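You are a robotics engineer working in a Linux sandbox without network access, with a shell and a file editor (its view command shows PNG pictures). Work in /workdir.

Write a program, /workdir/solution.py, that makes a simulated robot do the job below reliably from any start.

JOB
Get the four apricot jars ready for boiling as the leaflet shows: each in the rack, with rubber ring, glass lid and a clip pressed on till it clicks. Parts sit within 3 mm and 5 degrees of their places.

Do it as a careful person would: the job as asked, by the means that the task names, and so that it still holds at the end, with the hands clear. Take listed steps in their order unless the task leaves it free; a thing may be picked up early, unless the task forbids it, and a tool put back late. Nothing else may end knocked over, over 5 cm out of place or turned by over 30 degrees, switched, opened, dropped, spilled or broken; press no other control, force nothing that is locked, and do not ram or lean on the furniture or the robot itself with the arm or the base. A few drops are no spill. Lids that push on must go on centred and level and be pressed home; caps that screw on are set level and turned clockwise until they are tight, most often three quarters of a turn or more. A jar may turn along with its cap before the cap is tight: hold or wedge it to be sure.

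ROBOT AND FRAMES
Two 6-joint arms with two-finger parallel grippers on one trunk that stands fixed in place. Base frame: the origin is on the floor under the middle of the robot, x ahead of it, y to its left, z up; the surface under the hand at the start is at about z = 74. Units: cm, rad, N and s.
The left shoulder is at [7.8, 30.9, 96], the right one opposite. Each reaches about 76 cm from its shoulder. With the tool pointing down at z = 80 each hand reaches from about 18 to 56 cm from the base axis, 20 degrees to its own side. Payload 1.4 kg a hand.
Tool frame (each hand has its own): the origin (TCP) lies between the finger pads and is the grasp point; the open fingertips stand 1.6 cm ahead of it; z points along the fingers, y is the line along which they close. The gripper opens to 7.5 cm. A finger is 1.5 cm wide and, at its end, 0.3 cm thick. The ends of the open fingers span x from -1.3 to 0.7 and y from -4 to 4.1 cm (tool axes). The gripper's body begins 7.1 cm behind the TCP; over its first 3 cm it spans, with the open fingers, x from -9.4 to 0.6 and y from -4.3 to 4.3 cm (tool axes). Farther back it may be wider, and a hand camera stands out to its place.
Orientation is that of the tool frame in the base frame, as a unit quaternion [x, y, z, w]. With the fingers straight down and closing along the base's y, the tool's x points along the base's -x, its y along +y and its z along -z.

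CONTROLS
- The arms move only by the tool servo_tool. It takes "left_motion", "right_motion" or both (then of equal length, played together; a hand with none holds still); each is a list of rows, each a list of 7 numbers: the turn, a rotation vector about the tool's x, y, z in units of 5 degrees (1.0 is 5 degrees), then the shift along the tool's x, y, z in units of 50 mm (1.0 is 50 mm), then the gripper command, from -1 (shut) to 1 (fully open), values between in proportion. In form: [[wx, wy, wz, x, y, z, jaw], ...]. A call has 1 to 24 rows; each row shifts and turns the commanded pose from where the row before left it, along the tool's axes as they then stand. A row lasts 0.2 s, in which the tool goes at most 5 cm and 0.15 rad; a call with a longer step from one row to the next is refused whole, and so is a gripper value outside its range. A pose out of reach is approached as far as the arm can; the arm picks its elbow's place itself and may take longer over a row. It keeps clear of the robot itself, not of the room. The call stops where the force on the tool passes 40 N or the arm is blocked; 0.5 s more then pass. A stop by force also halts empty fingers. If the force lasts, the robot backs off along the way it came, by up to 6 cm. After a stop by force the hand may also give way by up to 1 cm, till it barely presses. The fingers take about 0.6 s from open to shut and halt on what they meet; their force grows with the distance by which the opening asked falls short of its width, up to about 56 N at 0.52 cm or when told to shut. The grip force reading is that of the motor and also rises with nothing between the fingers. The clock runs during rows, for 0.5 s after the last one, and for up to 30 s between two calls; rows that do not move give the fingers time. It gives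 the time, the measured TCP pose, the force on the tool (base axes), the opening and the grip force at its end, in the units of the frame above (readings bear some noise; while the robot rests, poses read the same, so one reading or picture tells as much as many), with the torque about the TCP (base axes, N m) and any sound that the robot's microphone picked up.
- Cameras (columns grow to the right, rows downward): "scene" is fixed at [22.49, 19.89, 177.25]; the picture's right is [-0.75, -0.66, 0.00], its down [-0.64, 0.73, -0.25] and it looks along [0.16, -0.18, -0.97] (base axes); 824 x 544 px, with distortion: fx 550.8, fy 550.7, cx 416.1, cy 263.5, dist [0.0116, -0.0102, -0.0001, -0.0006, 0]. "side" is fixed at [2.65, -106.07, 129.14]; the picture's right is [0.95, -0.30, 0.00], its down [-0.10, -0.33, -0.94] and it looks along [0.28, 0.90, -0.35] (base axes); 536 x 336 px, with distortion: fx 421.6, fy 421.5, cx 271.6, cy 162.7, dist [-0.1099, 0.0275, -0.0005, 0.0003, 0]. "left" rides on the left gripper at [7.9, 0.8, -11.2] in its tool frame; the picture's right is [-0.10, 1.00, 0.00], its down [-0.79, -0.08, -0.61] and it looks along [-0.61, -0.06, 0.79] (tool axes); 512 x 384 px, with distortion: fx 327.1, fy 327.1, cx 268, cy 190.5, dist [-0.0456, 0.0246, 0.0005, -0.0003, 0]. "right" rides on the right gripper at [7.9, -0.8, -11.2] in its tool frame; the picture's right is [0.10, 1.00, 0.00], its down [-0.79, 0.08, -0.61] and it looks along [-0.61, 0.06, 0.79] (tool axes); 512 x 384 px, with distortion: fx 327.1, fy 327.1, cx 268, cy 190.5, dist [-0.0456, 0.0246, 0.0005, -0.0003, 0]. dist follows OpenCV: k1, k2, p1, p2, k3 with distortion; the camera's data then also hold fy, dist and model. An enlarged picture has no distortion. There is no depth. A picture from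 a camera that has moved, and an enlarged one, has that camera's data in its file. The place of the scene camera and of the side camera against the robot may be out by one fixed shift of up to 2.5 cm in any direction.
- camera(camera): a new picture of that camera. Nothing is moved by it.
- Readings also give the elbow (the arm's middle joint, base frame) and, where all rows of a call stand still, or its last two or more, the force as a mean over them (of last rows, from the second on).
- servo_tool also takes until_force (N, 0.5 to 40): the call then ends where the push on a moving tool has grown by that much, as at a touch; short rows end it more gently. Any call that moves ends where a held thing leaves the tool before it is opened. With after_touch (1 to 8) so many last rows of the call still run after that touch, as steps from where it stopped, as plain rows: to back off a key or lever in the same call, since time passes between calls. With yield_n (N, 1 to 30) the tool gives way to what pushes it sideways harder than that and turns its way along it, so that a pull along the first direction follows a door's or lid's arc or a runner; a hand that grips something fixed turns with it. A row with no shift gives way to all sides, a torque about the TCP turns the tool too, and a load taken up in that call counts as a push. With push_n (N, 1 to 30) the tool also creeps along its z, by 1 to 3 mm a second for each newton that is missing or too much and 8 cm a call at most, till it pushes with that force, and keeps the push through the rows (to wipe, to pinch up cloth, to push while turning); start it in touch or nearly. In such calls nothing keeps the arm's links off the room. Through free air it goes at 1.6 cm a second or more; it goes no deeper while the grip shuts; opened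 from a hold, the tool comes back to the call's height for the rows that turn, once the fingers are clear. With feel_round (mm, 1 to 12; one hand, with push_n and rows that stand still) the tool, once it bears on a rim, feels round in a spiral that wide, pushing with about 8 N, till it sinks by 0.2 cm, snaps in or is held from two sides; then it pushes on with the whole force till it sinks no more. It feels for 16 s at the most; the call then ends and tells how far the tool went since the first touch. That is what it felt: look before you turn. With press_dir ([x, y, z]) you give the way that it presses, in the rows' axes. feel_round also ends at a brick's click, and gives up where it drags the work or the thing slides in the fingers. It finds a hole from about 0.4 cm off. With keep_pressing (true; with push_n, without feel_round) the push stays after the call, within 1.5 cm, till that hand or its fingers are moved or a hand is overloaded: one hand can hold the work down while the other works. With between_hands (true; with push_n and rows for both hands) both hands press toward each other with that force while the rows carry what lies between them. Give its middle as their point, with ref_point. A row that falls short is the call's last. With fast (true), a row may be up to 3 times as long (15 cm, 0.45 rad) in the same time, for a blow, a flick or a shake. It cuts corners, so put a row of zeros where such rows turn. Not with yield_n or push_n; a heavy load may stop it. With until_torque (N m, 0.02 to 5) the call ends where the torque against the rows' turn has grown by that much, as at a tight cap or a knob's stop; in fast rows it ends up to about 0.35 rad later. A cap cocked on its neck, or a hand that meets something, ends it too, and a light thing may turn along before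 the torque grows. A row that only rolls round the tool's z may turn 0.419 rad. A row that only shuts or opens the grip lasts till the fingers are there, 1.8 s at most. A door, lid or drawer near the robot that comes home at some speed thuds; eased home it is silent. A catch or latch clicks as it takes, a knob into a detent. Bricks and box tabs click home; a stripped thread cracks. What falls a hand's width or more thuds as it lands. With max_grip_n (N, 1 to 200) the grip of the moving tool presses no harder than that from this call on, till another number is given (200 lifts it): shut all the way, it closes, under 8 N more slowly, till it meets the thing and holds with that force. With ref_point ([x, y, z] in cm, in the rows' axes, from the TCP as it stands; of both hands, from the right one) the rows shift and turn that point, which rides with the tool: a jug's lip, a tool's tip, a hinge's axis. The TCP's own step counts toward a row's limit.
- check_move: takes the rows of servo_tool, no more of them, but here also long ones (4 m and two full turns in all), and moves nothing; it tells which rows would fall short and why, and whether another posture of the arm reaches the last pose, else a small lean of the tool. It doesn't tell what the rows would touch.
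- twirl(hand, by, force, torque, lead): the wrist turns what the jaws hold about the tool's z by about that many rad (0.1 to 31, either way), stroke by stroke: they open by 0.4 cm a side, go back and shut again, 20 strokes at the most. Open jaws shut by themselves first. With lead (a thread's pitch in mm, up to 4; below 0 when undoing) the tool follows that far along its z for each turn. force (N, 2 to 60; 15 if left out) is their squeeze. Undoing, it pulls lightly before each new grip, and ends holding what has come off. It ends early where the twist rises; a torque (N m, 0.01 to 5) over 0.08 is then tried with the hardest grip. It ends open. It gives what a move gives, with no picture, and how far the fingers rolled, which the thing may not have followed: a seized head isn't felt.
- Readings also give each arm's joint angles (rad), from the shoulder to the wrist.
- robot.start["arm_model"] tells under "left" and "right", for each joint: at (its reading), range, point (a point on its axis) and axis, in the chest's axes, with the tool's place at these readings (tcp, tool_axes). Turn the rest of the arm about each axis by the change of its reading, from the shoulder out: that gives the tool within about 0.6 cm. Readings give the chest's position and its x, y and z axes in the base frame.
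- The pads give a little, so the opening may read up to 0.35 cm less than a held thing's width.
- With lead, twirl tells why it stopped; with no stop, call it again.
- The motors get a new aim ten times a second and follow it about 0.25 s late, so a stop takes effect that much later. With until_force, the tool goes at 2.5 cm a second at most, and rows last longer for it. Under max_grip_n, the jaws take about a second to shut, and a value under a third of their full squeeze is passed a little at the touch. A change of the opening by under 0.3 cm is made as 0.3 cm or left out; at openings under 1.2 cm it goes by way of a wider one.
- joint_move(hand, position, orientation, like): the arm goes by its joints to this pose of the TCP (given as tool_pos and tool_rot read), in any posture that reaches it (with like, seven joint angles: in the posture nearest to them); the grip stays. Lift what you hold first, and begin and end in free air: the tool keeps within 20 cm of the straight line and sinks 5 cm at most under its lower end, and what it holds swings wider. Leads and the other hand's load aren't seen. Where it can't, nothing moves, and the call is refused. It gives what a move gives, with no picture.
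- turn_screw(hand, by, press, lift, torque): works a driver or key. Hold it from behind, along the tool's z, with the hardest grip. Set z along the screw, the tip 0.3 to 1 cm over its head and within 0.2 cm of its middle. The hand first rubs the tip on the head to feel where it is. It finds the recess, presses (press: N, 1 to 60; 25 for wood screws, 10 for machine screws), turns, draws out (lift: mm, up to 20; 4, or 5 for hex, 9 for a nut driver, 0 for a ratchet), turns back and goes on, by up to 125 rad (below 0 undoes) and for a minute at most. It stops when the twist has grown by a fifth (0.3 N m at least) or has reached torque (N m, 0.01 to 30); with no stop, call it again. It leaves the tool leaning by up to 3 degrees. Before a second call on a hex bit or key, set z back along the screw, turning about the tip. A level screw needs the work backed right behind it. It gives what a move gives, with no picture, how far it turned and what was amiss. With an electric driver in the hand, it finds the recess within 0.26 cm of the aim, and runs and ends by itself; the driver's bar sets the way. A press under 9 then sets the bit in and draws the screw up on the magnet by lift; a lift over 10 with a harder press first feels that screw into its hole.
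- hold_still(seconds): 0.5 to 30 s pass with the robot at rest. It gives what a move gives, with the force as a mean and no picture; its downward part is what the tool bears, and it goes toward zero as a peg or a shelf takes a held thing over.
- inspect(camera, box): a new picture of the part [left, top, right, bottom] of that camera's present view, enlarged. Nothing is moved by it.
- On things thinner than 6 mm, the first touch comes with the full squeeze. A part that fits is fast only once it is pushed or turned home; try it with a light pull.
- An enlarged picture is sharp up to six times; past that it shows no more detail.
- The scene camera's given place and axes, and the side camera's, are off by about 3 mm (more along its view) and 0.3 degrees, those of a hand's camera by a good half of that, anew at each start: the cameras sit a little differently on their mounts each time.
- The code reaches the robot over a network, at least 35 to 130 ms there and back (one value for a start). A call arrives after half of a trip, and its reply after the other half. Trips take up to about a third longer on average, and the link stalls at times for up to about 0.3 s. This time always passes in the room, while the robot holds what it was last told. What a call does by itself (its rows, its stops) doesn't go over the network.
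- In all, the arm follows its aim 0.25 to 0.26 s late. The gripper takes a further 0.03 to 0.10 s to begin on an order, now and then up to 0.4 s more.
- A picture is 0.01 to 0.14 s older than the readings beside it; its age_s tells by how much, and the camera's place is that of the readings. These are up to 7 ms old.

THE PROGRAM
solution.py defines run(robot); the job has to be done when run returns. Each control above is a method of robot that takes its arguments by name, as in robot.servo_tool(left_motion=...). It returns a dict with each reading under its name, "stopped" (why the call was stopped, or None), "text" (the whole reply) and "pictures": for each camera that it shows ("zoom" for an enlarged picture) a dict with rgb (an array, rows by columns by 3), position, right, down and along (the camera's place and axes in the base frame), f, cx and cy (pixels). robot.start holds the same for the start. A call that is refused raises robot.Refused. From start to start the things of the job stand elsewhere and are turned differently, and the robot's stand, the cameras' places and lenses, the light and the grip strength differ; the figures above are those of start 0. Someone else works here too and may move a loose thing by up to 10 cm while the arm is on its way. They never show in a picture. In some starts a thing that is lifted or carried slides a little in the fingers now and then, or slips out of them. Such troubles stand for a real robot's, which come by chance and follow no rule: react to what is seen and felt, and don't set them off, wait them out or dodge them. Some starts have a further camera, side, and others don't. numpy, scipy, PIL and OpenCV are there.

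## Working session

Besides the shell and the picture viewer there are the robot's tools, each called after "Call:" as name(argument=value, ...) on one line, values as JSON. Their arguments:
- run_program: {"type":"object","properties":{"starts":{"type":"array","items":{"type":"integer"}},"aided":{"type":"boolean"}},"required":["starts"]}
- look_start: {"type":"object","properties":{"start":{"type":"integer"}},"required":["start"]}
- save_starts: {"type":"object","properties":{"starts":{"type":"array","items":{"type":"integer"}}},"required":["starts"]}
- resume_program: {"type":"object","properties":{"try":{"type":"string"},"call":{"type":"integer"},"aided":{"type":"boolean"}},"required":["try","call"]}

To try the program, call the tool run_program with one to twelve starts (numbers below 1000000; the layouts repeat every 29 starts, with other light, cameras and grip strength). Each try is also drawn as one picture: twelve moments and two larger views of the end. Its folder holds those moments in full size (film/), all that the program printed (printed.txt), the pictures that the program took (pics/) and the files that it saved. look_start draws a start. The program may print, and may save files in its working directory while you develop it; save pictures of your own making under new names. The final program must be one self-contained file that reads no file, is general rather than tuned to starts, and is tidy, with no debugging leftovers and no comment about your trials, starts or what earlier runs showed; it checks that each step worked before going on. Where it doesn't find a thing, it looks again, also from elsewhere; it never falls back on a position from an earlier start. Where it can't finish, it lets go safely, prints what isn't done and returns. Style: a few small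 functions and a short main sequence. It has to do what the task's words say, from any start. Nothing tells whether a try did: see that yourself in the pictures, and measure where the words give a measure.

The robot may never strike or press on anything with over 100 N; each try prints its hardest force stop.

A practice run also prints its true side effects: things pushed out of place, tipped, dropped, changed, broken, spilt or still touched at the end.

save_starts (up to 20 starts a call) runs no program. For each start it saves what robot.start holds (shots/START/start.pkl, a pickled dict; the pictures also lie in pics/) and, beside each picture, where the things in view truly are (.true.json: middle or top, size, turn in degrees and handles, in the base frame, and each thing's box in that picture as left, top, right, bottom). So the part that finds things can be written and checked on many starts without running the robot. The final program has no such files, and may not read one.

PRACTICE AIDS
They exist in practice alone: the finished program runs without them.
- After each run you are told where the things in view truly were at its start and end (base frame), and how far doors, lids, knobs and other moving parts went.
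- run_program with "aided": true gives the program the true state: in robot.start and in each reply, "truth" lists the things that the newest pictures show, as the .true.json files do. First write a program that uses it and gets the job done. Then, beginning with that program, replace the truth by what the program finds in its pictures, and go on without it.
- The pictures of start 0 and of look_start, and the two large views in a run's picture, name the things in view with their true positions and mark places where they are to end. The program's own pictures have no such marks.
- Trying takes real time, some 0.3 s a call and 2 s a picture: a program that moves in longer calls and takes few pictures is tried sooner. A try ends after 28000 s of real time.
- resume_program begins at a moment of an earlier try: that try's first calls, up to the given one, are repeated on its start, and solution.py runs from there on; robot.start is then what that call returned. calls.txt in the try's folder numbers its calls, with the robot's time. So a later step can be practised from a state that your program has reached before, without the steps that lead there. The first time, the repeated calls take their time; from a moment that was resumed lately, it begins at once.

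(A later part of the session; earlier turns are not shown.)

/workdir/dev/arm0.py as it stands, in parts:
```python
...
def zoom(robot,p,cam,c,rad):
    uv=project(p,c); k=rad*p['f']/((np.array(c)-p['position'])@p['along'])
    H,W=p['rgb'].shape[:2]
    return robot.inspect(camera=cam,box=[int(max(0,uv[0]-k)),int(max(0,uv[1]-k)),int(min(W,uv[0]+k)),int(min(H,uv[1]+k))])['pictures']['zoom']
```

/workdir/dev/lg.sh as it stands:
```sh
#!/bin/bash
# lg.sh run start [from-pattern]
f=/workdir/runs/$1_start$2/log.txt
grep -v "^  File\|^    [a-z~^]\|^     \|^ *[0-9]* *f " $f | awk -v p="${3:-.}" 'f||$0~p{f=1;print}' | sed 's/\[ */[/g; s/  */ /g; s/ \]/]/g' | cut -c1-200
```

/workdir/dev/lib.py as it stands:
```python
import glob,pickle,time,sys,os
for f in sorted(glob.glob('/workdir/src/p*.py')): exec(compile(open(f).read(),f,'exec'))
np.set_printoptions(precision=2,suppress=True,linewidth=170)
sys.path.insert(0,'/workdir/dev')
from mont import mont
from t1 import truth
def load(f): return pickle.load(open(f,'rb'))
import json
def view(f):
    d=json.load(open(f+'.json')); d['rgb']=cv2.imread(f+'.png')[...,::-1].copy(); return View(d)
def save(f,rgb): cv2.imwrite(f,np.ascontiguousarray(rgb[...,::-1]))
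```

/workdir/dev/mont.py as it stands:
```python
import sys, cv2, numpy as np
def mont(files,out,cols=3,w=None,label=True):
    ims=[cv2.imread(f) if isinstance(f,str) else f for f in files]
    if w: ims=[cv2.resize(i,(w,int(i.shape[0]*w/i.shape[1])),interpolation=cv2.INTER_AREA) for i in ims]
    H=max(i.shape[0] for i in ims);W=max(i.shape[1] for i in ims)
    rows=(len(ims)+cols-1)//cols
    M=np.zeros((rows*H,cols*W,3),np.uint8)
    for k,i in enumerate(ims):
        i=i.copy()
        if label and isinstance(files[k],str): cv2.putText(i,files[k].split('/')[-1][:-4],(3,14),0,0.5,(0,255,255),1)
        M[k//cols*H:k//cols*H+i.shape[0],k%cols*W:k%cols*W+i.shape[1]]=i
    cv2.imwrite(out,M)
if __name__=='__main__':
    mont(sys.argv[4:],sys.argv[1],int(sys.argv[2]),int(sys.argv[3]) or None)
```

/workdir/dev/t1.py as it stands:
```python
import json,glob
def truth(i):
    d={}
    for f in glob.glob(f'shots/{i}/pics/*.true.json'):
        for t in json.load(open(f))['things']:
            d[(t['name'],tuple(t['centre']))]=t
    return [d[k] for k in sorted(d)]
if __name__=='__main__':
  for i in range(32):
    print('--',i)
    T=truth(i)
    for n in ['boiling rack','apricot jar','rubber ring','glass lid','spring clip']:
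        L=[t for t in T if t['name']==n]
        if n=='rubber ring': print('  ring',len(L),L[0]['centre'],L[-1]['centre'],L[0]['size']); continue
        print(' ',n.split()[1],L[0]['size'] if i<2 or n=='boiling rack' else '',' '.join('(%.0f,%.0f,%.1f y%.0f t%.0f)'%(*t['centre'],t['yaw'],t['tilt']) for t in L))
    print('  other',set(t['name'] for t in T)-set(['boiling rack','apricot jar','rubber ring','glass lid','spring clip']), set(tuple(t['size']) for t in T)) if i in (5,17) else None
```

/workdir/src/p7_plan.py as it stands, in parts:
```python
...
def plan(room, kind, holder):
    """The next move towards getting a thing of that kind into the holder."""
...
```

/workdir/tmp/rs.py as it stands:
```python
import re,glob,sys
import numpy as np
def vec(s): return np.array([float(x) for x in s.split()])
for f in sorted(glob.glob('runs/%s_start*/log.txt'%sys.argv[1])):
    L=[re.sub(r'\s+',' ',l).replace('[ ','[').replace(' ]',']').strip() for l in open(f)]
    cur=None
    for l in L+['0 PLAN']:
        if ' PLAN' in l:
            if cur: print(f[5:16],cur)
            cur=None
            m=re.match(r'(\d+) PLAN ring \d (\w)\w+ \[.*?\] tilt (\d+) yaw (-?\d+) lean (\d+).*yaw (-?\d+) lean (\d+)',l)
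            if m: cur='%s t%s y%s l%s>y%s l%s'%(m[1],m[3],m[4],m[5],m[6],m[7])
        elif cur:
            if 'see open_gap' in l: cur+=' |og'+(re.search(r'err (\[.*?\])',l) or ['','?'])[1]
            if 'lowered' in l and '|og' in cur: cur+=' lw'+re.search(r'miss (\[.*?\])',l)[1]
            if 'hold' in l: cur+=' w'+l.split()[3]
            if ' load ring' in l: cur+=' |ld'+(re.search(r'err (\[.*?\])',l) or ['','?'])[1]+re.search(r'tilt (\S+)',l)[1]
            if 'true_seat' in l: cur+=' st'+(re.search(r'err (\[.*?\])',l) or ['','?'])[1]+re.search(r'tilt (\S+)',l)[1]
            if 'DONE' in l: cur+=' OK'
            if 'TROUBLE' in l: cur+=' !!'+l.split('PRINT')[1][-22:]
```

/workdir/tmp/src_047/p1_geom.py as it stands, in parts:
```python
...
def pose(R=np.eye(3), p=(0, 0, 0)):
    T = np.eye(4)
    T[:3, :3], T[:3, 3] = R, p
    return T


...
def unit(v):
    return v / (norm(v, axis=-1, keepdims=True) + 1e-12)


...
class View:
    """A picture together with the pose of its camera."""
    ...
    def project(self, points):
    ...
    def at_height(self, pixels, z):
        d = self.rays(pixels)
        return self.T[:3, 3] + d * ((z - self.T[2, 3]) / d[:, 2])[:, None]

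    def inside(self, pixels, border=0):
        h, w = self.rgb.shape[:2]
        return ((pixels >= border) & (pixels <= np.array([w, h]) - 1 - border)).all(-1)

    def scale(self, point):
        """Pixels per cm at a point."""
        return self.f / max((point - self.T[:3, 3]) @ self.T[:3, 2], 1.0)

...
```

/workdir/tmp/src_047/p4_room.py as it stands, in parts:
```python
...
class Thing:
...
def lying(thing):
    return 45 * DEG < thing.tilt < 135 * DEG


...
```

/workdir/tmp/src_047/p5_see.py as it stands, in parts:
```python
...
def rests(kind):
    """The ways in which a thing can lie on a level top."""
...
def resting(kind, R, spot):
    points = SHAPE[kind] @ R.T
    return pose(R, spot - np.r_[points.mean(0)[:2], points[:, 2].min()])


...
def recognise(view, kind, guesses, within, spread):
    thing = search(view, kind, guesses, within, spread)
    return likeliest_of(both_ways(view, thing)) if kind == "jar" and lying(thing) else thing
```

View /workdir/tmp/m.jpg

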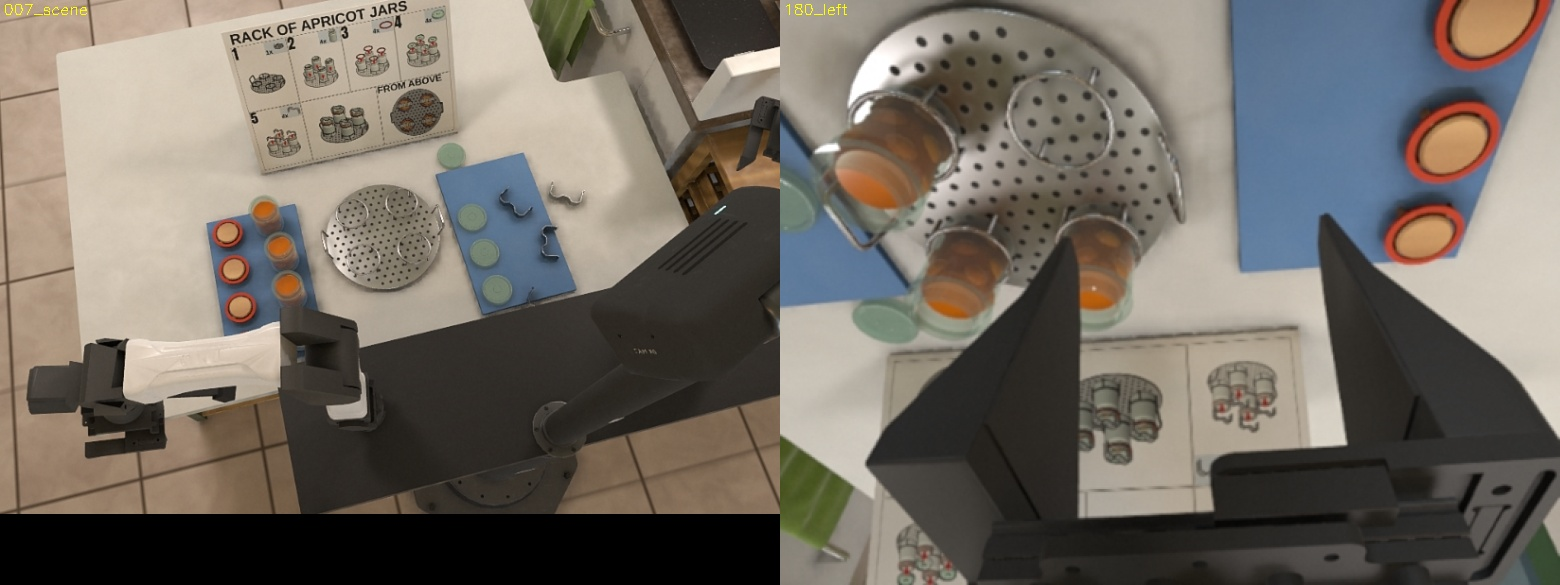

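```bash
cd /workdir && dev/lg.sh 049 52 "^ 92[0-9]" | grep -v "cal \|lowered\|  load\|seat d\|bear\|rack \[\|see true\|see pick\|hold " | head -40; echo; dev/lg.sh 049 58 | grep -v "cal \|seat d\|bear\|rack \[\|see true" | awk '$1>140' | head -70
```

```text
 925 slip True [-0.03 -0.09 -0.24] [0.6 -1.3 -0.1] F [-1.4, 0.7, -0.2]
 930 SOUND heard: snap
 933 PLAN clip 3 left [28.6 44.1 75.1] tilt 172 yaw 88 lean 20 r8.7 to [38.1 -10.2 75.8] yaw -60 lean 42 t 1288 cpu 152
 937 see approach clip s0.12 d [-1.79 2.1 1.] r120 tilt 67.9 NONE
 937 TROUBLE/PRINT a clip is not where it was seen
 943 id clip False s0.29 [26. 43.47 75.91] tilt 7
 944 id clip False s0.29 [25.9 43.57 75.05] tilt 173
 945 id clip False s0.23 [28.47 43.36 75.81] tilt 172
 946 id clip False s0.17 [28.28 45.62 75.5] tilt 71
 947 id clip False s0.23 [28.46 43.36 75.81] tilt 172
 948 id clip False s0.29 [25.98 43.47 75.94] tilt 7
 949 id clip True s0.27 [30.26 50.15 75.97] tilt 10
 949 SURVEY [('jar', 0, 0), ('ring', 0, 0), ('lid', 0, 0), ('clip', 1, 0)]
 949 PLAN clip 3 left [30.3 50.1 76.] tilt 10 yaw 89 lean 5 r9.4 to [36.9 23.7 84.] yaw 0 lean 14 t 1305 cpu 158
 952 see approach clip s0.16 d [-0.79 -1.84 0.16] r85 tilt 68.6 NONE
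 952 TROUBLE/PRINT a clip is not where it was seen
 958 id clip False s0.27 [29.31 49.99 76.85] tilt 9
 959 id clip False s0.29 [26.08 43.35 76.02] tilt 7
 960 id clip False s0.16 [28.45 45.5 75.49] tilt 71
 961 id clip False s0.29 [26.09 43.35 76.] tilt 7
 962 id clip False s0.26 [27.71 43.38 75.01] tilt 169
 963 id clip False s0.23 [28.58 43.23 75.85] tilt 172
 964 id clip False s0.30 [30.06 50.3 75.06] tilt 170
 964 SURVEY [('jar', 0, 0), ('ring', 0, 0), ('lid', 0, 0), ('clip', 0, 1)]
 968 id clip True s0.24 [25.37 -14.3 75.83] tilt 173
 970 PLAN clip 3 right [25.4 -14.3 75.8] tilt 173 yaw 5 lean 32 r9.7 to [38.1 -9.7 75.8] yaw 75 lean 42 t 1345 cpu 165
 973 see approach clip s0.22 d [-0.83 0.06 -0.61] r93 tilt 170.4 NONE
 973 TROUBLE/PRINT a clip is not where it was seen
 979 id clip False s0.21 [24.76 -13.16 76.84] tilt 20
 980 id clip False s0.29 [25.97 43.55 74.99] tilt 173
 981 id clip False s0.17 [28.36 45.58 75.48] tilt 70
 982 id clip False s0.23 [28.55 43.32 75.82] tilt 172
 983 id clip False s0.29 [25.98 43.55 75.03] tilt 173
 984 id clip False s0.30 [30.03 50.3 75.05] tilt 170
 985 id clip False s0.23 [28.53 43.33 75.81] tilt 172
 985 SURVEY [('jar', 0, 0), ('ring', 0, 0), ('lid', 0, 0), ('clip', 0, 1)]
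 991 TROUBLE/PRINT no clip can be taken
 994 id clip False s0.17 [20.66 -7.73 75.11] tilt 110 err [0.18 -0.34 -0.09] 99
 995 id clip False s0.29 [25.97 43.61 75.03] tilt 173
 996 id clip False s0.17 [28.37 45.65 75.44] tilt 71

 142 see approach jar s0.38 d [-6.59 -0.36 0.26] r177 tilt 89.2 err [0.74 0.03 -0.07] T 89 
 142 PLAN jar 3 left [62.9 28.8 76.7] tilt 89 yaw 2 lean 22 r7.9 to [33.9 22.7 76.9] yaw -114 lean 19 t 216 cpu 24
 145 see approach jar s0.52 d [6.45 0.3 -0.21] r176 tilt 87.0 err [-1.18 -0. -0.14] T 89 
 145 PLAN jar 3 left [60.2 28.8 76.7] tilt 87 yaw 2 lean 44 r7.3 to [32. 18.5 74.] yaw 60 lean 43 t 222 cpu 25
 148 see approach jar s0.38 d [-6.44 -0.33 0.22] r176 tilt 89.2 err [0.77 -0.01 -0.07] T 89 
 148 PLAN jar 3 left [62.9 28.8 76.7] tilt 89 yaw 2 lean 22 r8.2 to [33.9 22.7 76.9] yaw -114 lean 24 t 228 cpu 27
 151 see approach jar s0.53 d [6.51 0.31 -0.21] r176 tilt 87.1 err [-1.11 -0. -0.13] T 89 
 151 PLAN jar 3 left [60.2 28.8 76.7] tilt 87 yaw 3 lean 44 r7.8 to [32. 18.5 74.] yaw 60 lean 43 t 235 cpu 29
 154 see approach jar s0.39 d [-6.56 -0.3 0.21] r176 tilt 89.0 err [0.72 0.01 -0.06] T 89 
 154 PLAN jar 3 left [62.9 28.8 76.7] tilt 89 yaw 2 lean 20 r8.1 to [30.1 14.3 76.9] yaw 66 lean 24 t 241 cpu 31
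 157 see approach jar s0.52 d [6.56 0.3 -0.23] r176 tilt 87.0 err [-1.1 -0.04 -0.15] T 89 
 157 PLAN jar 3 left [60.2 28.8 76.7] tilt 87 yaw 3 lean 45 r7.8 to [32. 18.5 74.] yaw 45 lean 43 t 247 cpu 32
 160 see approach jar s0.40 d [-0.14 0.07 0.43] r7 tilt 92.5 err [-1.25 0. -0.11] T 89 
 165 lowered miss [0.01 -0.05 -0.06] [0.4 0.1 0.] F [-0.5, -0.3, 2.2]
 166 hold left 5.45 miss [-0.03 -0.06 -0.09]
 170 load jar #2 s0.51 (0.38) w5.45 d [-1.07 -0.05 0.8] r [1. -2. -1.] tilt 3.2 err [0.06 0.04 0.24] T 178
 180 lowered miss [-0.16 0.28 -0.4] [1.3 0.3 -0.3] F [0.0, -0.8, 0.1]
 182 PLAN jar 3 left [32. 18.5 78.6] tilt 0 yaw -90 lean 3 r10.3 to [42. 14.1 74.9] yaw 26 lean 3 t 287 cpu 35
 187 see approach jar s0.41 d [0.42 -0.68 -0.04] r4 tilt 3.0 
 194 lowered miss [0.06 0.02 -0.05] [0.3 0.1 0.2] F [-0.1, 0.0, 0.4]
 195 hold left 5.41 miss [0.11 0.02 -0.05]
 199 load jar #0 s0.27 (0.27) w5.41 d [0.31 -0.03 -0.37] r [0. 1. 2.] tilt 3.0 err [0.28 0.09 0.37] T 173
 205 TROUBLE/PRINT the left hand met something on its way down
 208 load jar #0 s0.23 (0.23) w5.38 d [0.02 0.01 -0.02] r [-0. 0. 2.] tilt 5.8 err [0.18 0.04 0.47] T 170
 217 id jar False s0.21 [39.98 14.88 80.05] tilt 12
 230 id jar True s0.39 [32.59 16.64 79.2] tilt 11 err [0.68 -0.43 0.6] 180
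 230 SURVEY [('jar', 1, 0), ('ring', 4, 0), ('lid', 4, 0), ('clip', 4, 0)]
 230 PLAN jar 3 left [32.6 16.6 79.2] tilt 11 yaw -63 lean 30 r10.7 to [42. 14.1 74.9] yaw 56 lean 20 t 345 cpu 44
 235 see approach jar s0.35 d [1.62 -2.36 -0.18] r13 tilt 23.2 err [1.74 -2.11 0.15] T 180 
 235 PLAN jar 3 left [33.6 15. 78.7] tilt 23 yaw -104 lean 38 r10.3 to [42. 14.1 74.9] yaw -4 lean 20 t 366 cpu 45
 238 see approach jar s0.40 d [-2.52 0.63 0.26] r13 tilt 13.7 err [0.05 -1.77 0.63] T 180 
 238 PLAN jar 3 left [32. 15.3 79.2] tilt 14 yaw 46 lean 17 r10.9 to [42. 14.1 74.9] yaw -34 lean 20 t 372 cpu 46
 242 see approach jar s0.30 d [-0.09 3.01 0.56] r15 tilt 3.0 err [0.43 0.25 1.3] T 180 
 242 PLAN jar 3 left [32.4 17.3 79.9] tilt 3 yaw -62 lean 3 r10.9 to [42. 14.1 74.9] yaw 26 lean 3 t 384 cpu 48
 246 see approach jar s0.43 d [0.08 -0.43 -1.22] r4 tilt 1.2 err [0.28 -0.24 0.09] T 180 
 249 lowered miss [0.06 -0.04 -0.05] [-0.4 0.2 0.1] F [-0.7, -0.1, 2.4]
 250 hold left 5.41 miss [-0.01 0.07 -0.04]
 254 load jar #0 s0.29 (0.29) w5.41 d [0.13 -0. -0.41] r [-0. 1. -1.] tilt 3.4 err [0.12 0.13 0.48] T 175
 260 TROUBLE/PRINT the left hand met something on its way down
 263 load jar #0 s0.26 (0.26) w5.38 d [-0.19 0.01 0.11] r [-1. -2. -0.] tilt 7.7 err [0.33 0.08 0.45] T 173
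 272 id jar False s0.21 [40. 14.87 80.01] tilt 11
 285 id jar True s0.44 [31.39 17.12 78.65] tilt 1 err [0.03 0.11 0.03] 180
 285 SURVEY [('jar', 1, 0), ('ring', 4, 0), ('lid', 4, 0), ('clip', 4, 0)]
 285 PLAN jar 3 left [31.4 17.1 78.6] tilt 1 yaw -56 lean 20 r11.0 to [42. 14.1 74.9] yaw -19 lean 20 t 436 cpu 58
 290 see approach jar s0.29 d [1.79 -1.63 0.3] r8 tilt 7.0 err [1.28 -1.39 0.3] T 180 
 290 PLAN jar 3 left [32.6 15.6 78.9] tilt 7 yaw -42 lean 27 r10.6 to [42. 14.1 74.9] yaw -49 lean 20 t 457 cpu 59
 293 see approach jar s0.32 d [-0.47 0.81 0.1] r21 tilt 14.9 err [1.97 -1.57 0.28] T 180 
 293 PLAN jar 3 left [33.4 15.4 78.9] tilt 15 yaw -75 lean 13 r11.0 to [42. 14.1 74.9] yaw -19 lean 26 t 461 cpu 60
 296 see approach jar s0.45 d [-0.31 -2.52 0.14] r38 tilt 22.5 err [0.45 -1.73 0.25] T 180 
 296 PLAN jar 3 left [31.8 15.4 78.8] tilt 23 yaw 69 lean 16 r10.2 to [42. 14.1 74.9] yaw -64 lean 20 t 465 cpu 61
 300 see approach jar s0.35 d [2.5 5.27 -0.58] r33 tilt 22.0 err [2.07 1.35 -0.32] T 180 
 300 PLAN jar 3 left [33.3 18.3 78.3] tilt 22 yaw -90 lean 20 r10.4 to [42. 14.1 74.9] yaw -4 lean 9 t 477 cpu 62
 304 see approach jar s0.37 d [-1. -5.56 -0.32] r32 tilt 28.2 err [1.15 -2.07 -0.82] T 180 
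 304 PLAN jar 3 left [32.4 15.1 77.7] tilt 28 yaw 71 lean 26 r9.9 to [42. 14.1 74.9] yaw -34 lean 9 t 489 cpu 63
 305 TRAVEL the left hand has no clear way goal [31.71 15.79 85.47] [-0.29 -0.24 2.74 0.11 0.09 -1.53] at [32.43 18.07 85.76] [-0.68 -0.06 2.48 0.38 -0.24 0.93]
 305 TROUBLE/PRINT the left hand has no clear way
 313 id jar False s0.21 [39.98 14.87 80.02] tilt 12
 326 id jar True s0.43 [31.4 17.11 78.59] tilt 1 err [0.04 0.09 -0.02] 180
 326 SURVEY [('jar', 1, 0), ('ring', 4, 0), ('lid', 4, 0), ('clip', 4, 0)]
 326 PLAN jar 3 left [31.4 17.1 78.6] tilt 1 yaw -25 lean 8 r10.6 to [42. 14.1 74.9] yaw -34 lean 9 t 506 cpu 71
 330 see approach jar s0.32 d [-0.32 0.09 1.47] r12 tilt 10.8 err [0.43 -0.02 1.37] T 180 
 335 lowered miss [-0.04 0.04 0.16] [0.1 0.1 0.1] F [0.3, -0.8, 0.6]
 336 hold left 5.45 miss [-0. 0.09 0.15]
 340 load jar #5 s0.35 (0.29) w5.45 d [0.1 0. 1.23] r [-2. -12. 2.] tilt 13.3 err [0.37 0.2 0.2] T 168
 346 TROUBLE/PRINT the left hand met something on its way down
 349 load jar #0 s0.35 (0.35) w5.43 d [0.06 0.01 -0.1] r [1. -3. 2.] tilt 8.9 err [0.21 -0.04 0.26] T 174
 358 id jar False s0.21 [39.99 14.88 80.03] tilt 11
 371 id jar True s0.42 [31.53 17.39 78.64] tilt 1 err [0.07 0.07 0.03] 180
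 371 SURVEY [('jar', 1, 0), ('ring', 4, 0), ('lid', 4, 0), ('clip', 4, 0)]
 371 TROUBLE/PRINT not done: [('jar', 3), ('ring', 0), ('ring', 2), ('ring', 1), ('ring', 3), ('lid', 0), ('lid', 2), ('lid', 1), ('lid', 3), ('clip', 0), ('clip', 2), ('clip', 1), ('clip', 3)]
```

```bash
cd /workdir && O=runs/049_start58/ov; dev/py dev/mont.py tmp/m.jpg 3 520 $O/0142* $O/0145* $O/0170* $O/0187* $O/0199* $O/0285*
```

```text
(no output)
```

View /workdir/tmp/m.jpg

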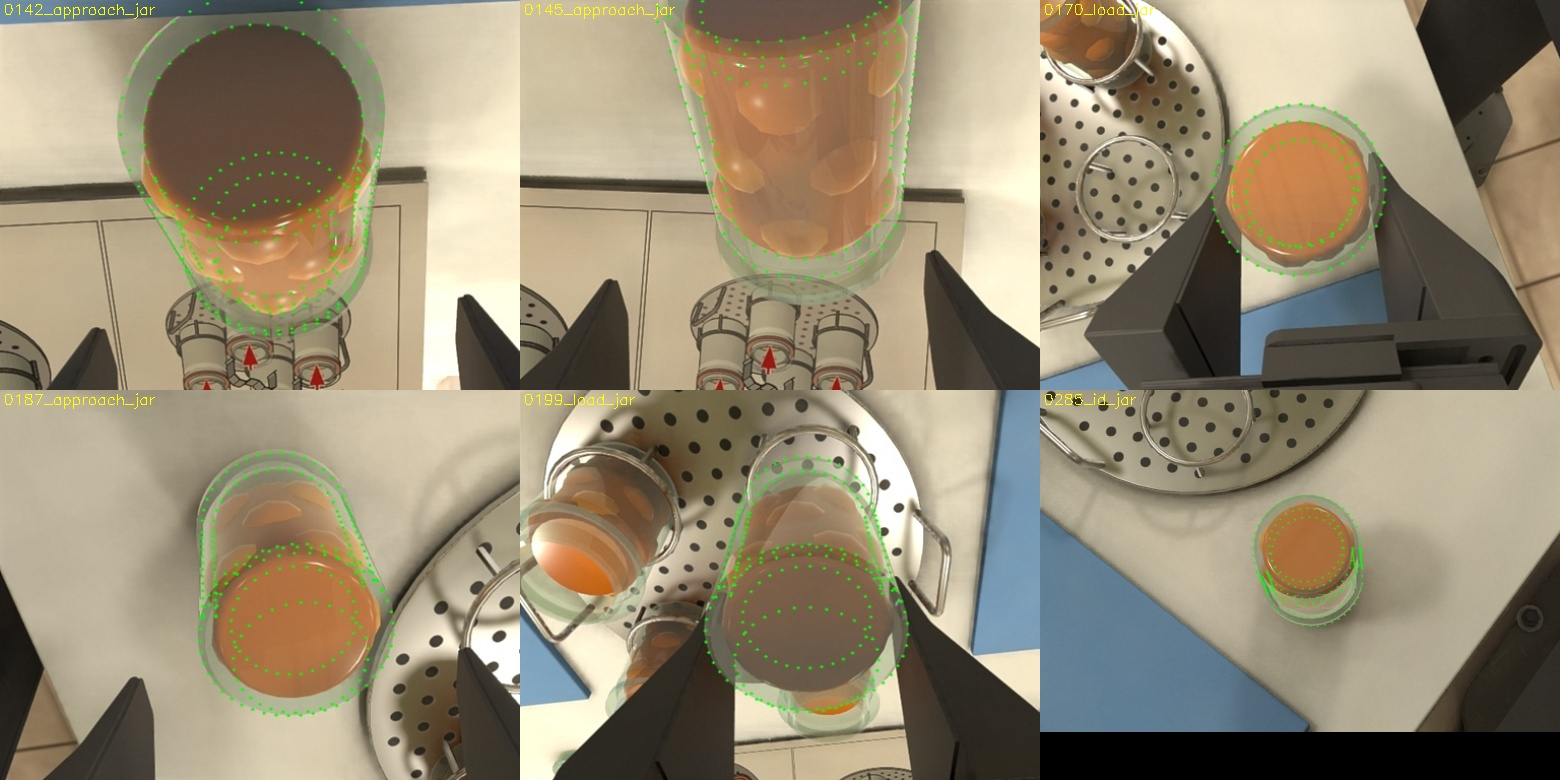

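```bash
cd /workdir && cat > tmp/a.py <<'E'
from lib import *
import re
out=[]
for run in sorted(glob.glob('runs/*_start0')+glob.glob('runs/*_start58')+glob.glob('runs/*_start29')):
    for f in sorted(glob.glob(run+'/pics/*zoom.json'))[:40]:
        d=json.load(open(f))
        if d['position'][2]<150: continue
        v=view(f[:-5]); p=v.project(np.array([60.2,29.8,76.8])); 
        if v.inside(p,100) and v.scale(np.array([60,30,77.]))>22: out.append(f[:-5]); break
print(out)
for f in out[-3:]:
    pass
os.system('dev/py dev/mont.py tmp/m.jpg 3 520 '+' '.join(f+'.png' for f in out[-3:]))
E
dev/py tmp/a.py
```

```text
['runs/003_start0/pics/011_zoom', 'runs/025_start0/pics/058_zoom', 'runs/031_start29/pics/016_zoom', 'runs/043_start0/pics/017_zoom', 'runs/049_start58/pics/014_zoom']
```

View /workdir/tmp/m.jpg

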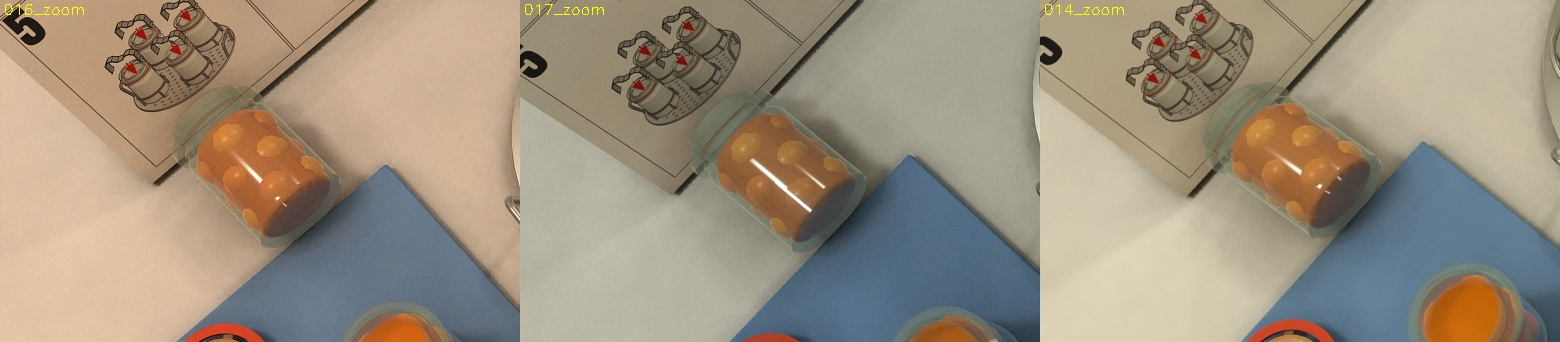

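```bash
cd /workdir && cat > tmp/a.py <<'E'
from lib import *
def profile(view,jar):
    ray = unit(jar.middle - view.T[:3, 3]); across = unit(np.cross(ray, jar.T[:3, 2]))
    strip = view.plan(pose(np.c_[np.cross(across, ray), across, ray], jar.middle), (10, 0.9), 10)
    r,g,b=(np.log(np.float32(strip)+8).mean(0)-view.white).T
    return strip,r,g,b
def way(view,jar):
    strip,r,g,b=profile(view,jar)
    level=np.median((r-g)[85:115]); out=[]
    for red,green in (((r-g)[100:],(g-(r+b)/2)[100:]),((r-g)[100::-1],(g-(r+b)/2)[100::-1])):
        end=10+np.argmax(np.convolve(red[10:]<0.4*level,np.ones(8),'valid')==8)
        out.append((end,green[end+7:end+14].mean(),green[end+25:end+32].mean()))
    return out,strip
items=[]
for f in ['runs/003_start0/pics/011_zoom', 'runs/025_start0/pics/058_zoom', 'runs/031_start29/pics/016_zoom', 'runs/043_start0/pics/017_zoom', 'runs/049_start58/pics/014_zoom']:
    v=view(f); c=v.at_height(np.array(v.rgb.shape[1::-1])/2,77)[0]
    th=recognise(v,'jar',[resting('jar',R,c*[1,1,0]+Z*74) for R in rests('jar')],2.5,ON_THE_TOP)
    items.append((f,v,th,np.sign(th.T[0,2])))
for f in sorted(glob.glob('runs/049_start58/dump/01[3456]*approach_jar.pkl'))[1:]+sorted(glob.glob('runs/04[39]_start*/dump/00*approach_jar.pkl')):
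    d=load(f); th=Thing('jar',d['found']); items.append((f,View(d['pic'],d['T'],d['white']),th,np.sign(th.T[0,2]) if lying(th) else 1))
S=[]
for f,v,th,s in items:
    o,strip=way(v,th); S.append(strip if s>0 else strip[:,::-1]); o=o[::int(s)]
    print(f[5:30],'th %.0f'%(np.arccos(abs(unit(th.middle-v.T[:3,3])@th.T[:3,2]))/DEG),s,np.round(o[0],3),np.round(o[1],3),'%.3f %.3f'%(o[0][1]-o[1][1],o[0][1]-o[0][2]-o[1][1]+o[1][2]))
save('tmp/a.png',cv2.resize(np.concatenate(S),None,fx=3,fy=1.5))
E
dev/py tmp/a.py 2>&1 | grep -v Warn
```

```text
003_start0/pics/011_zoom th 69 1.0 [26.    0.1   0.05] [38.    0.03  0.03] 0.069 0.046
025_start0/pics/058_zoom th 70 1.0 [26.    0.1   0.05] [38.    0.03  0.03] 0.075 0.052
031_start29/pics/016_zoom th 66 1.0 [26.    0.08  0.03] [45.    0.02 -0.  ] 0.064 0.034
043_start0/pics/017_zoom th 70 1.0 [26.    0.1   0.06] [38.    0.03  0.03] 0.071 0.048
049_start58/pics/014_zoom th 65 1.0 [26.    0.12  0.06] [39.    0.05  0.04] 0.071 0.047
049_start58/dump/0142_app th 24 1.0 [29.    0.01 -0.06] [44.   -0.06 -0.06] 0.060 0.060
049_start58/dump/0145_app th 53 -1.0 [45.    0.05 -0.01] [16.   -0.06 -0.06] 0.108 0.055
049_start58/dump/0148_app th 25 1.0 [29.    0.01 -0.05] [44.   -0.04 -0.06] 0.044 0.031
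049_start58/dump/0151_app th 54 -1.0 [46.    0.05 -0.01] [14.   -0.06 -0.06] 0.107 0.053
049_start58/dump/0154_app th 25 1.0 [29.    0.01 -0.06] [44.   -0.05 -0.06] 0.055 0.055
049_start58/dump/0157_app th 53 -1.0 [46.    0.05 -0.01] [14.   -0.06 -0.06] 0.107 0.056
049_start58/dump/0160_app th 30 -1.0 [38.   -0.   -0.06] [26.   -0.06 -0.06] 0.057 0.057
043_start13/dump/0066_app th 51 1 [27.    0.05 -0.02] [33.   -0.05 -0.05] 0.101 0.069
043_start13/dump/0091_app th 39 1 [28.    0.04 -0.02] [18.   -0.05 -0.05] 0.090 0.056
043_start15/dump/0064_app th 47 1 [27.    0.02  0.02] [34.   -0.06 -0.06] 0.079 0.001
043_start15/dump/0095_app th 38 1 [28.    0.04 -0.05] [25.   -0.06 -0.06] 0.097 0.085
043_start19/dump/0063_app th 38 1 [28.    0.02 -0.09] [28.   -0.04 -0.04] 0.055 0.108
043_start19/dump/0089_app th 40 1 [28.    0.02 -0.03] [30.   -0.04 -0.04] 0.061 0.051
043_start23/dump/0072_app th 39 1 [34.   -0.05 -0.01] [27.   -0.04 -0.04] -0.015 -0.046
043_start4/dump/0064_appr th 41 1 [28.    0.01 -0.01] [28.   -0.05 -0.05] 0.059 0.015
043_start4/dump/0093_appr th 40 1 [28.    0.04 -0.02] [25.   -0.05 -0.05] 0.097 0.063
043_start8/dump/0061_appr th 52 1 [65.   -0.05 -0.05] [29.   -0.05 -0.05] 0.000 0.000
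043_start8/dump/0096_appr th 37 1 [28.    0.04 -0.02] [22.   -0.05 -0.05] 0.095 0.061
043_start9/dump/0062_appr th 51 1 [70.   -0.05 -0.05] [24.   -0.05 -0.05] 0.000 0.000
043_start9/dump/0096_appr th 46 1 [27.    0.06 -0.02] [20.   -0.03 -0.05] 0.090 0.062
049_start39/dump/0062_app th 57 1 [25.    0.01  0.04] [10.   -0.04 -0.04] 0.055 -0.027
049_start39/dump/0089_app th 50 1 [27.    0.02  0.03] [25.   -0.04 -0.04] 0.058 -0.008
049_start52/dump/0073_app th 40 1 [28.    0.08 -0.01] [30.   -0.02 -0.02] 0.099 0.086
049_start56/dump/0064_app th 39 1 [28.    0.05 -0.01] [28.   -0.06 -0.06] 0.108 0.057
049_start56/dump/0090_app th 39 1 [28.    0.05 -0.01] [26.   -0.06 -0.06] 0.109 0.061
049_start58/dump/0064_app th 39 1 [28.    0.03 -0.1 ] [27.   -0.06 -0.06] 0.089 0.125
049_start58/dump/0090_app th 39 1 [28.    0.02 -0.03] [27.   -0.06 -0.06] 0.083 0.049
049_start60/dump/0063_app th 40 1 [28.    0.04 -0.01] [27.   -0.03 -0.03] 0.065 0.054
049_start60/dump/0091_app th 41 1 [28.    0.03 -0.02] [26.   -0.03 -0.03] 0.057 0.050
049_start62/dump/0064_app th 39 1 [28.    0.02  0.01] [25.   -0.05 -0.05] 0.075 0.016
049_start62/dump/0089_app th 38 1 [28.    0.05 -0.01] [27.   -0.05 -0.05] 0.099 0.055
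049_start66/dump/0071_app th 51 1 [62.   -0.07 -0.07] [25.   -0.07 -0.07] 0.001 0.001
049_start66/dump/0099_app th 40 1 [69.   -0.07 -0.07] [29.   -0.07 -0.07] 0.000 0.000
```

View /workdir/tmp/a.png

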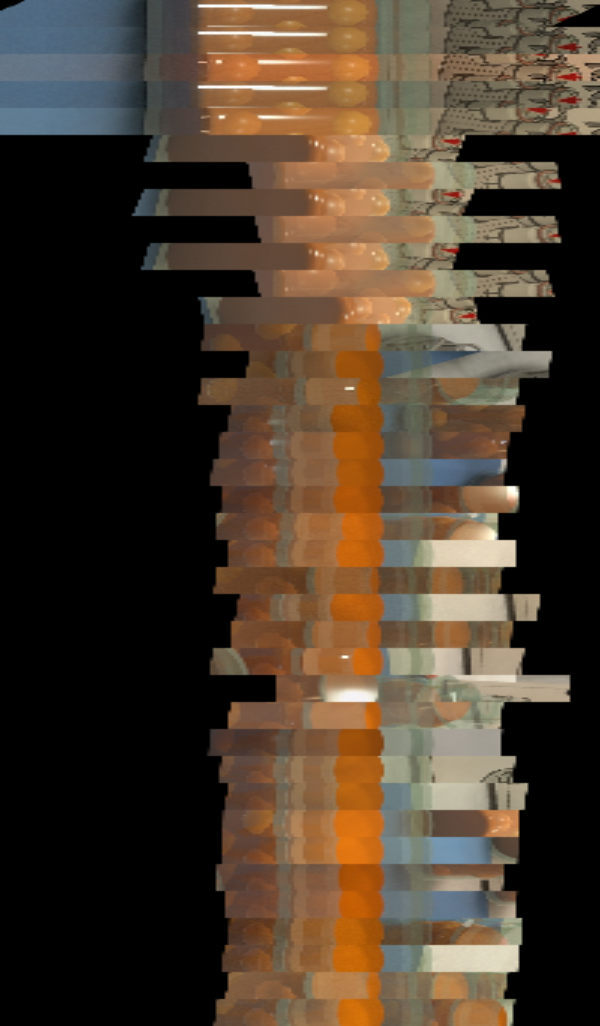

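```bash
cd /workdir && dev/lg.sh 049 56 | awk '$1>395 && $1<440' | grep -v "rack \["; dev/lg.sh 049 62 | awk '$1>300 && $1<375' | grep -v "rack \["; dev/lg.sh 049 66 | awk '$1>205 && $1<245'| grep -v "rack \["; dev/py tmp/rs.py 049 | tail -40
```

```text
 396 see install lid s0.42 d [0.02 0.14 -0.01] r38 tilt 0.8 err [0.13 -0.02 0.04] T 0 
 396 DONE lid true off [0. 0.1 4.2] tilt 0 yaw 
 396 PLAN lid 3 left [22. -0.6 75.5] tilt 12 yaw -16 lean 16 r7.1 to [35.5 18.8 83.3] yaw 70 lean 26 t 560 cpu 42
 399 see approach lid s0.59 d [-0.06 -0.08 -0.03] r4 tilt 12.6 err [-0.07 0.04 0.24] T 10 
 403 see pick lid s0.59 d [0.02 0.01 0.02] r1 tilt 12.7 err [-0.05 0.05 0.27] T 10 
 409 lowered miss [-0.01 0.05 -0.09] [-0.1 0.7 0.] F [-0.1, -0.8, -0.7]
 410 hold left 5.68 miss [0.07 0.05 -0.12]
 414 load lid #0 s0.45 (0.45) w5.68 d [-0.08 -0. 0.43] r [1. -0. 3.] tilt 7.6 err [-0.05 -0.01 -0.1] T 8
 415 see true_seat ring s0.14 d [-0.13 0.11 -0.11] r3 tilt 1.9 err [-0.07 0.12 -0.06] T 0 NONE
 415 TROUBLE/PRINT the seat for a lid is not where it was
 418 load lid #0 s0.46 (0.46) w5.68 d [0.01 -0.02 -0.] r [-1. -0. -1.] tilt 18.9 err [0.17 -0.02 -0.08] T 20
 433 SURVEY [('jar', 0, 0), ('ring', 1, 0), ('lid', 1, 0), ('clip', 4, 0)]
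 433 PLAN ring 3 left [35.6 18.8 82.5] tilt 0 yaw 0 lean 20 r9.8 to [35.5 18.8 82.6] yaw -4 lean 20 t 619 cpu 49
 437 see approach ring s0.64 d [0.05 0.06 -0.08] r1 tilt 0.1 err [0.17 0.12 -0.08] T 0 
 437 PLAN lid 3 left [24.6 3.3 75.3] tilt 3 yaw -65 lean 19 r8.2 to [35.5 18.8 83.3] yaw -80 lean 20 t 633 cpu 50
 304 see open_gap ring s0.61 d [0.48 -0.15 0.07] r3 tilt 0.7 err [0.18 0.46 0.25] T 0 
 309 lowered miss [-0.1 -0.03 0.02] [1.1 0.2 -0.1] F [-0.9, 1.1, 2.0]
 310 hold left 0.51 miss [0. 0.04 0.04]
 313 load ring #0 s0.61 (0.61) w0.51 d [-0.04 -0.11 0.03] r [0. -1. 1.] tilt 7.2 err [0.25 0. -0.11] T 7
 314 see true_seat jar s0.55 d [0.39 -0.19 0.] r3 tilt 1.4 err [0.28 -0.03 0.] T 0 
 314 seat d [0.2 -0.12 0.]
 319 lowered miss [-0. -0.02 -0.14] [0.3 0.4 0.1] F [-1.8, 0.1, 1.4]
 323 see install ring s0.71 d [-0.03 0.15 0.42] r11 tilt 9.7 err [0.16 0.05 -0.02] T 10 
 323 ASKEW ring
 323 PLAN ring 1 left [39.9 24.4 83.] tilt 10 yaw -13 lean 18 r9.7 to [39.8 24.4 82.6] yaw -18 lean 20 t 453 cpu 31
 326 see approach ring s0.66 d [0.06 0.03 -0.04] r2 tilt 10.0 err [0.21 0.08 -0.06] T 10 
 333 lowered miss [-0.01 0.06 0.07] [1.3 0.1 0.1] F [-0.6, 0.0, 0.6]
 340 see open_gap ring s0.64 d [-0.13 -0.34 0.05] r1 tilt 10.4 err [0.18 0.04 -0.01] T 10 
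 345 TROUBLE/PRINT the left hand met something on its way down
 360 SURVEY [('jar', 0, 0), ('ring', 1, 0), ('lid', 4, 0), ('clip', 4, 0)]
 360 PLAN ring 1 left [39.8 24.3 82.5] tilt 1 yaw -0 lean 14 r9.9 to [39.8 24.4 82.6] yaw 17 lean 14 t 487 cpu 37
 364 see approach ring s0.62 d [-0.02 0.02 -0.12] r1 tilt 0.2 err [0.03 0.03 -0.08] T 0 
 364 PLAN lid 2 left [34.9 -0.9 76.1] tilt 2 yaw -47 lean 20 r9.8 to [47.8 12.8 83.3] yaw -25 lean 20 t 501 cpu 41
 367 see approach lid s0.50 d [0.06 -0.38 -0.62] r4 tilt 1.9 err [-0.12 -0.17 0.01] T 0 
 374 see pick lid s0.46 d [0.05 0.01 0.08] r3 tilt 2.0 err [-0.08 -0.16 0.08] T 0 
 211 lowered miss [0.01 0.03 0.02] [-0.3 0. 0.3] F [-0.9, 1.0, 0.1]
 214 see install ring s0.72 d [0.45 -0.32 0.25] r2 tilt 0.9 err [0.93 -0.4 0.54] T 0 
 214 ASKEW ring
 214 PLAN ring 0 left [58.9 6.8 83.] tilt 1 yaw -12 lean 32 r9.5 to [58. 7.3 82.6] yaw -25 lean 32 t 312 cpu 25
 217 see approach ring s0.14 d [0.4 -0.38 0.5] r27 tilt 18.3 err [1.33 -0.78 1.04] T 0 NONE
 217 TROUBLE/PRINT a ring is not where it was seen
 235 SURVEY [('jar', 0, 0), ('ring', 4, 0), ('lid', 4, 0), ('clip', 4, 0)]
 235 PLAN ring 0 left [58. 7.3 82.5] tilt 0 yaw -12 lean 32 r9.6 to [58. 7.3 82.6] yaw -23 lean 32 t 325 cpu 31
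 239 see approach ring s0.69 d [0.2 -0.2 0.03] r1 tilt 0.4 err [0.25 -0.18 0.04] T 0 
 239 PLAN ring 2 left [50.3 43.6 75.9] tilt 0 yaw 8 lean 20 r9.7 to [58. 17.3 82.6] yaw -24 lean 20 t 340 cpu 32
 242 see approach ring s0.78 d [0.22 0.16 -0.04] r4 tilt 0.4 err [0.26 0.18 -0.08] T 0 
049_start52 297 t0 y12 l20>y-19 l20 |og[0.2 0.23 0.3] lw[-0.13 -0.01 -0.25] w0.53 |ld[0.21 -0.1 0.02]5.8 st[0.37 -0.16 0.1]1.3 lw[0.07 -0.11 -0.14]
049_start52 338 t9 y-11 l25>y-10 l20 |og[0.15 -0.1 0.09]
049_start52 350 t0 y12 l20>y-3 l20 |og[0.09 0.19 0.09] lw[-0.25 -0.29 0.03] w0.53 |ld[0.29 -0.07 -0.08]23.0 st[0.34 0.05 0.02]1.2 lw[-0.27 0.17 -0.43] OK
049_start52 390 t0 y78 l20>y-24 l20 |og[0.06 0.5 -0.02] lw[0.04 0.04 -0.36] w0.4 |ld[0.05 -0.03 -0.21]8.3 st[-0. -0. -0.05]0.6 lw[0.03 0.03 0.14] OK
049_start52 444 t19 y90 l16>y-3 l20 |og[-0.09 0.29 0.08] lw[0.16 0.16 -0.56] !! fingers missed a ring
049_start52 511 t22 y-259 l11>y16 l20 |og[-0.32 0.29 0.2] lw[-0.11 -0.19 -0.52] w0.42 |ld[0.1 0.03 -0.19]7.1 st[0. 0.02 -0.11]0.7 lw[-0.02 0.04 -0.07]
049_start52 547 t1 y-12 l9>y5 l9
049_start56 157 t0 y12 l20>y-38 l20 |og[0.23 0.13 0.13] lw[0.04 0.06 -0.05] w0.49 |ld[0.16 -0.08 0.1]5.2 st[0.19 -0.19 0.2]1.3 lw[-0.11 0.01 -0.22]
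049_start56 197 t8 y-12 l12>y-41 l20 |og[0.05 -0.15 0.18]
049_start56 212 t0 y12 l20>y-23 l20 |og[0.19 0.16 0.04] lw[0.01 0.05 -0.07] w0.53 |ld[0.19 0.02 -0.06]6.7 st[0.34 -0.02 0.02]1.4 lw[-0. 0.07 -0.29] OK
049_start56 247 t0 y12 l8>y-38 l9 |og[0.13 0.24 -0.01] lw[-0.05 0.02 -0.14] w0.49 |ld[0.14 -0. 0.04]7.0 st[0.23 -0.14 0.14]1.6 lw[-0. 0.03 -0.05] OK
049_start56 282 t0 y-270 l14>y-21 l14 |og[-0.07 0.29 -0.] lw[-0.14 -0.07 -0.04] w0.56 |ld[0.11 0. -0.08]7.4 st[0.12 -0.01 -0.04]1.2 lw[0.05 0. -0.15] OK
049_start56 433 t0 y0 l20>y-4 l20
049_start60 167 t1 y12 l20>y-29 l20 |og[0.05 0.27 0.18] lw[-0.12 -0.02 -0.3] w0.41 |ld[0.09 0.03 -0.03]4.8 st[0.09 0.01 0.06]0.7 lw[0.07 -0.05 -0.12] OK
049_start60 204 t0 y12 l20>y-22 l20 |og[0.03 0.21 0.07] lw[-0.01 0.06 -0.1] w0.52 |ld[0.12 0.02 -0.04]5.7 st[0.13 -0.01 0.06]0.7 lw[0.04 -0.03 -0.06]
049_start60 238 t9 y-11 l25>y-13 l20 |og[0.1 0.11 -0.05]
049_start60 250 t1 y12 l20>y-43 l20 |og[0.1 0.22 0.12] lw[0. 0.06 -0.1] w0.52 |ld[0.15 -0.14 -0.12]10.3 st[0.04 -0.02 0.01]0.3 lw[0.01 -0.01 -0.08] OK
049_start60 285 t1 y78 l19>y-22 l20 |og[-0.02 0.25 0.11] lw[-0.09 0.01 -0.06] w0.52 |ld[0.11 -0.06 -0.16]6.8 st[0.04 -0.05 -0.05]0.4 lw[-0.03 0.03 -0.19]
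049_start60 324 t9 y-12 l22>y-13 l20 |og[0.06 0.04 0.01]
049_start62 165 t1 y12 l20>y-29 l20 |og[0.26 0.22 0.33] lw[-0.19 -0.06 -0.33] w0.38 |ld[0.14 -0.09 0.05]4.8 st[0.26 -0.16 0.13]1.3 lw[-0.04 0.03 -0.02] OK
049_start62 201 t0 y12 l20>y-17 l20 |og[0.29 0.25 0.3] lw[-0. 0.01 -0.05] w0.51 |ld[0.22 0.02 0.06]5.5 st[0.28 -0.03 0.14]1.4 lw[0.03 -0.04 -0.13] OK
049_start62 235 t1 y12 l20>y-33 l20 |og[0.24 0.53 0.19] lw[-0.07 0.04 -0.12] w0.54 |ld[0.12 -0.05 -0.12]6.6 st[0.11 -0.18 0.03]1.3 lw[0.01 -0.01 -0.01]
049_start62 271 t9 y1 l26>y-31 l20 |og[0.06 0.03 -0.01]
049_start62 286 t0 y78 l20>y-12 l20 |og[0.18 0.46 0.25] lw[-0.1 -0.03 0.02] w0.51 |ld[0.25 0. -0.11]7.2 st[0.28 -0.03 0.]1.4 lw[-0. -0.02 -0.14]
049_start62 323 t10 y-13 l18>y-18 l20 |og[0.18 0.04 -0.01] !!ething on its way down
049_start62 360 t1 y-0 l14>y17 l14
049_start66 177 t0 y8 l25>y-7 l26 |og[0.23 0.1 -0.1] lw[0.15 -0. -0.19] w0.52 |ld[0.55 -0.21 0.12]4.6 st[0.52 -0.24 0.24]0.9 lw[0.01 0.03 0.02]
049_start66 214 t1 y-12 l32>y-25 l32 !! not where it was seen
049_start66 235 t0 y-12 l32>y-23 l32
049_start66 239 t0 y8 l20>y-24 l20 |og[0.24 0.23 -0.04] lw[0.06 0.04 -0.16] w0.49 |ld[0.43 -0.21 -0.04]4.5 st[0.47 -0.17 0.13]0.9 lw[0.16 -0. 0.12]
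049_start66 275 t13 y-15 l32>y-1 l20 |og[0. -0.09 -0.13]
049_start66 293 t0 y8 l20>y-38 l20 |og[0.28 0.21 -0.07] lw[0.01 0.04 -0.] w0.55 |ld[0.12 -0.1 -0.1]4.3 st[0.08 -0.18 0.02]0.9 lw[-0.24 0.16 -0.25] OK
049_start66 327 t0 y8 l20>y-23 l20 |og[0.26 0.42 -0.04] lw[-0. 0.05 -0.07] w0.52 |ld[0.11 -0.03 -0.15]4.6 st[0.28 0. -0.05]1.0 lw[-0.25 0.1 -0.23]
049_start66 362 t10 y-16 l10>y-19 l20 |og[0.04 -0.06 -0.04]
049_start66 512 t1 y-4 l14>y-21 l14
```

```bash
cd /workdir && dev/py dev/mont.py tmp/m.jpg 3 520 runs/049_start56/ov/0415* runs/049_start66/ov/0214* runs/049_start66/ov/0217*; dev/lg.sh 049 66 | awk '$1>195 && $1<218'
```

```text
 199 lowered miss [0.15 -0. -0.19] [0.2 -0.2 0.2] F [-2.8, -0.9, -0.4]
 200 hold left 0.52 miss [-0.23 -0.03 -0.32]
 203 load ring #0 s0.58 (0.58) w0.52 d [-0.44 0.06 0.05] r [1. -1. -1.] tilt 4.6 err [0.55 -0.21 0.12] T 4
 204 see true_seat jar s0.56 d [0.54 -0.31 0.24] r4 tilt 0.9 err [0.52 -0.24 0.24] T 0 
 204 seat d [0.47 -0.2 0.24]
 211 lowered miss [0.01 0.03 0.02] [-0.3 0. 0.3] F [-0.9, 1.0, 0.1]
 214 see install ring s0.72 d [0.45 -0.32 0.25] r2 tilt 0.9 err [0.93 -0.4 0.54] T 0 
 214 ASKEW ring
 214 PLAN ring 0 left [58.9 6.8 83.] tilt 1 yaw -12 lean 32 r9.5 to [58. 7.3 82.6] yaw -25 lean 32 t 312 cpu 25
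 217 see approach ring s0.14 d [0.4 -0.38 0.5] r27 tilt 18.3 err [1.33 -0.78 1.04] T 0 NONE
 217 TROUBLE/PRINT a ring is not where it was seen
```

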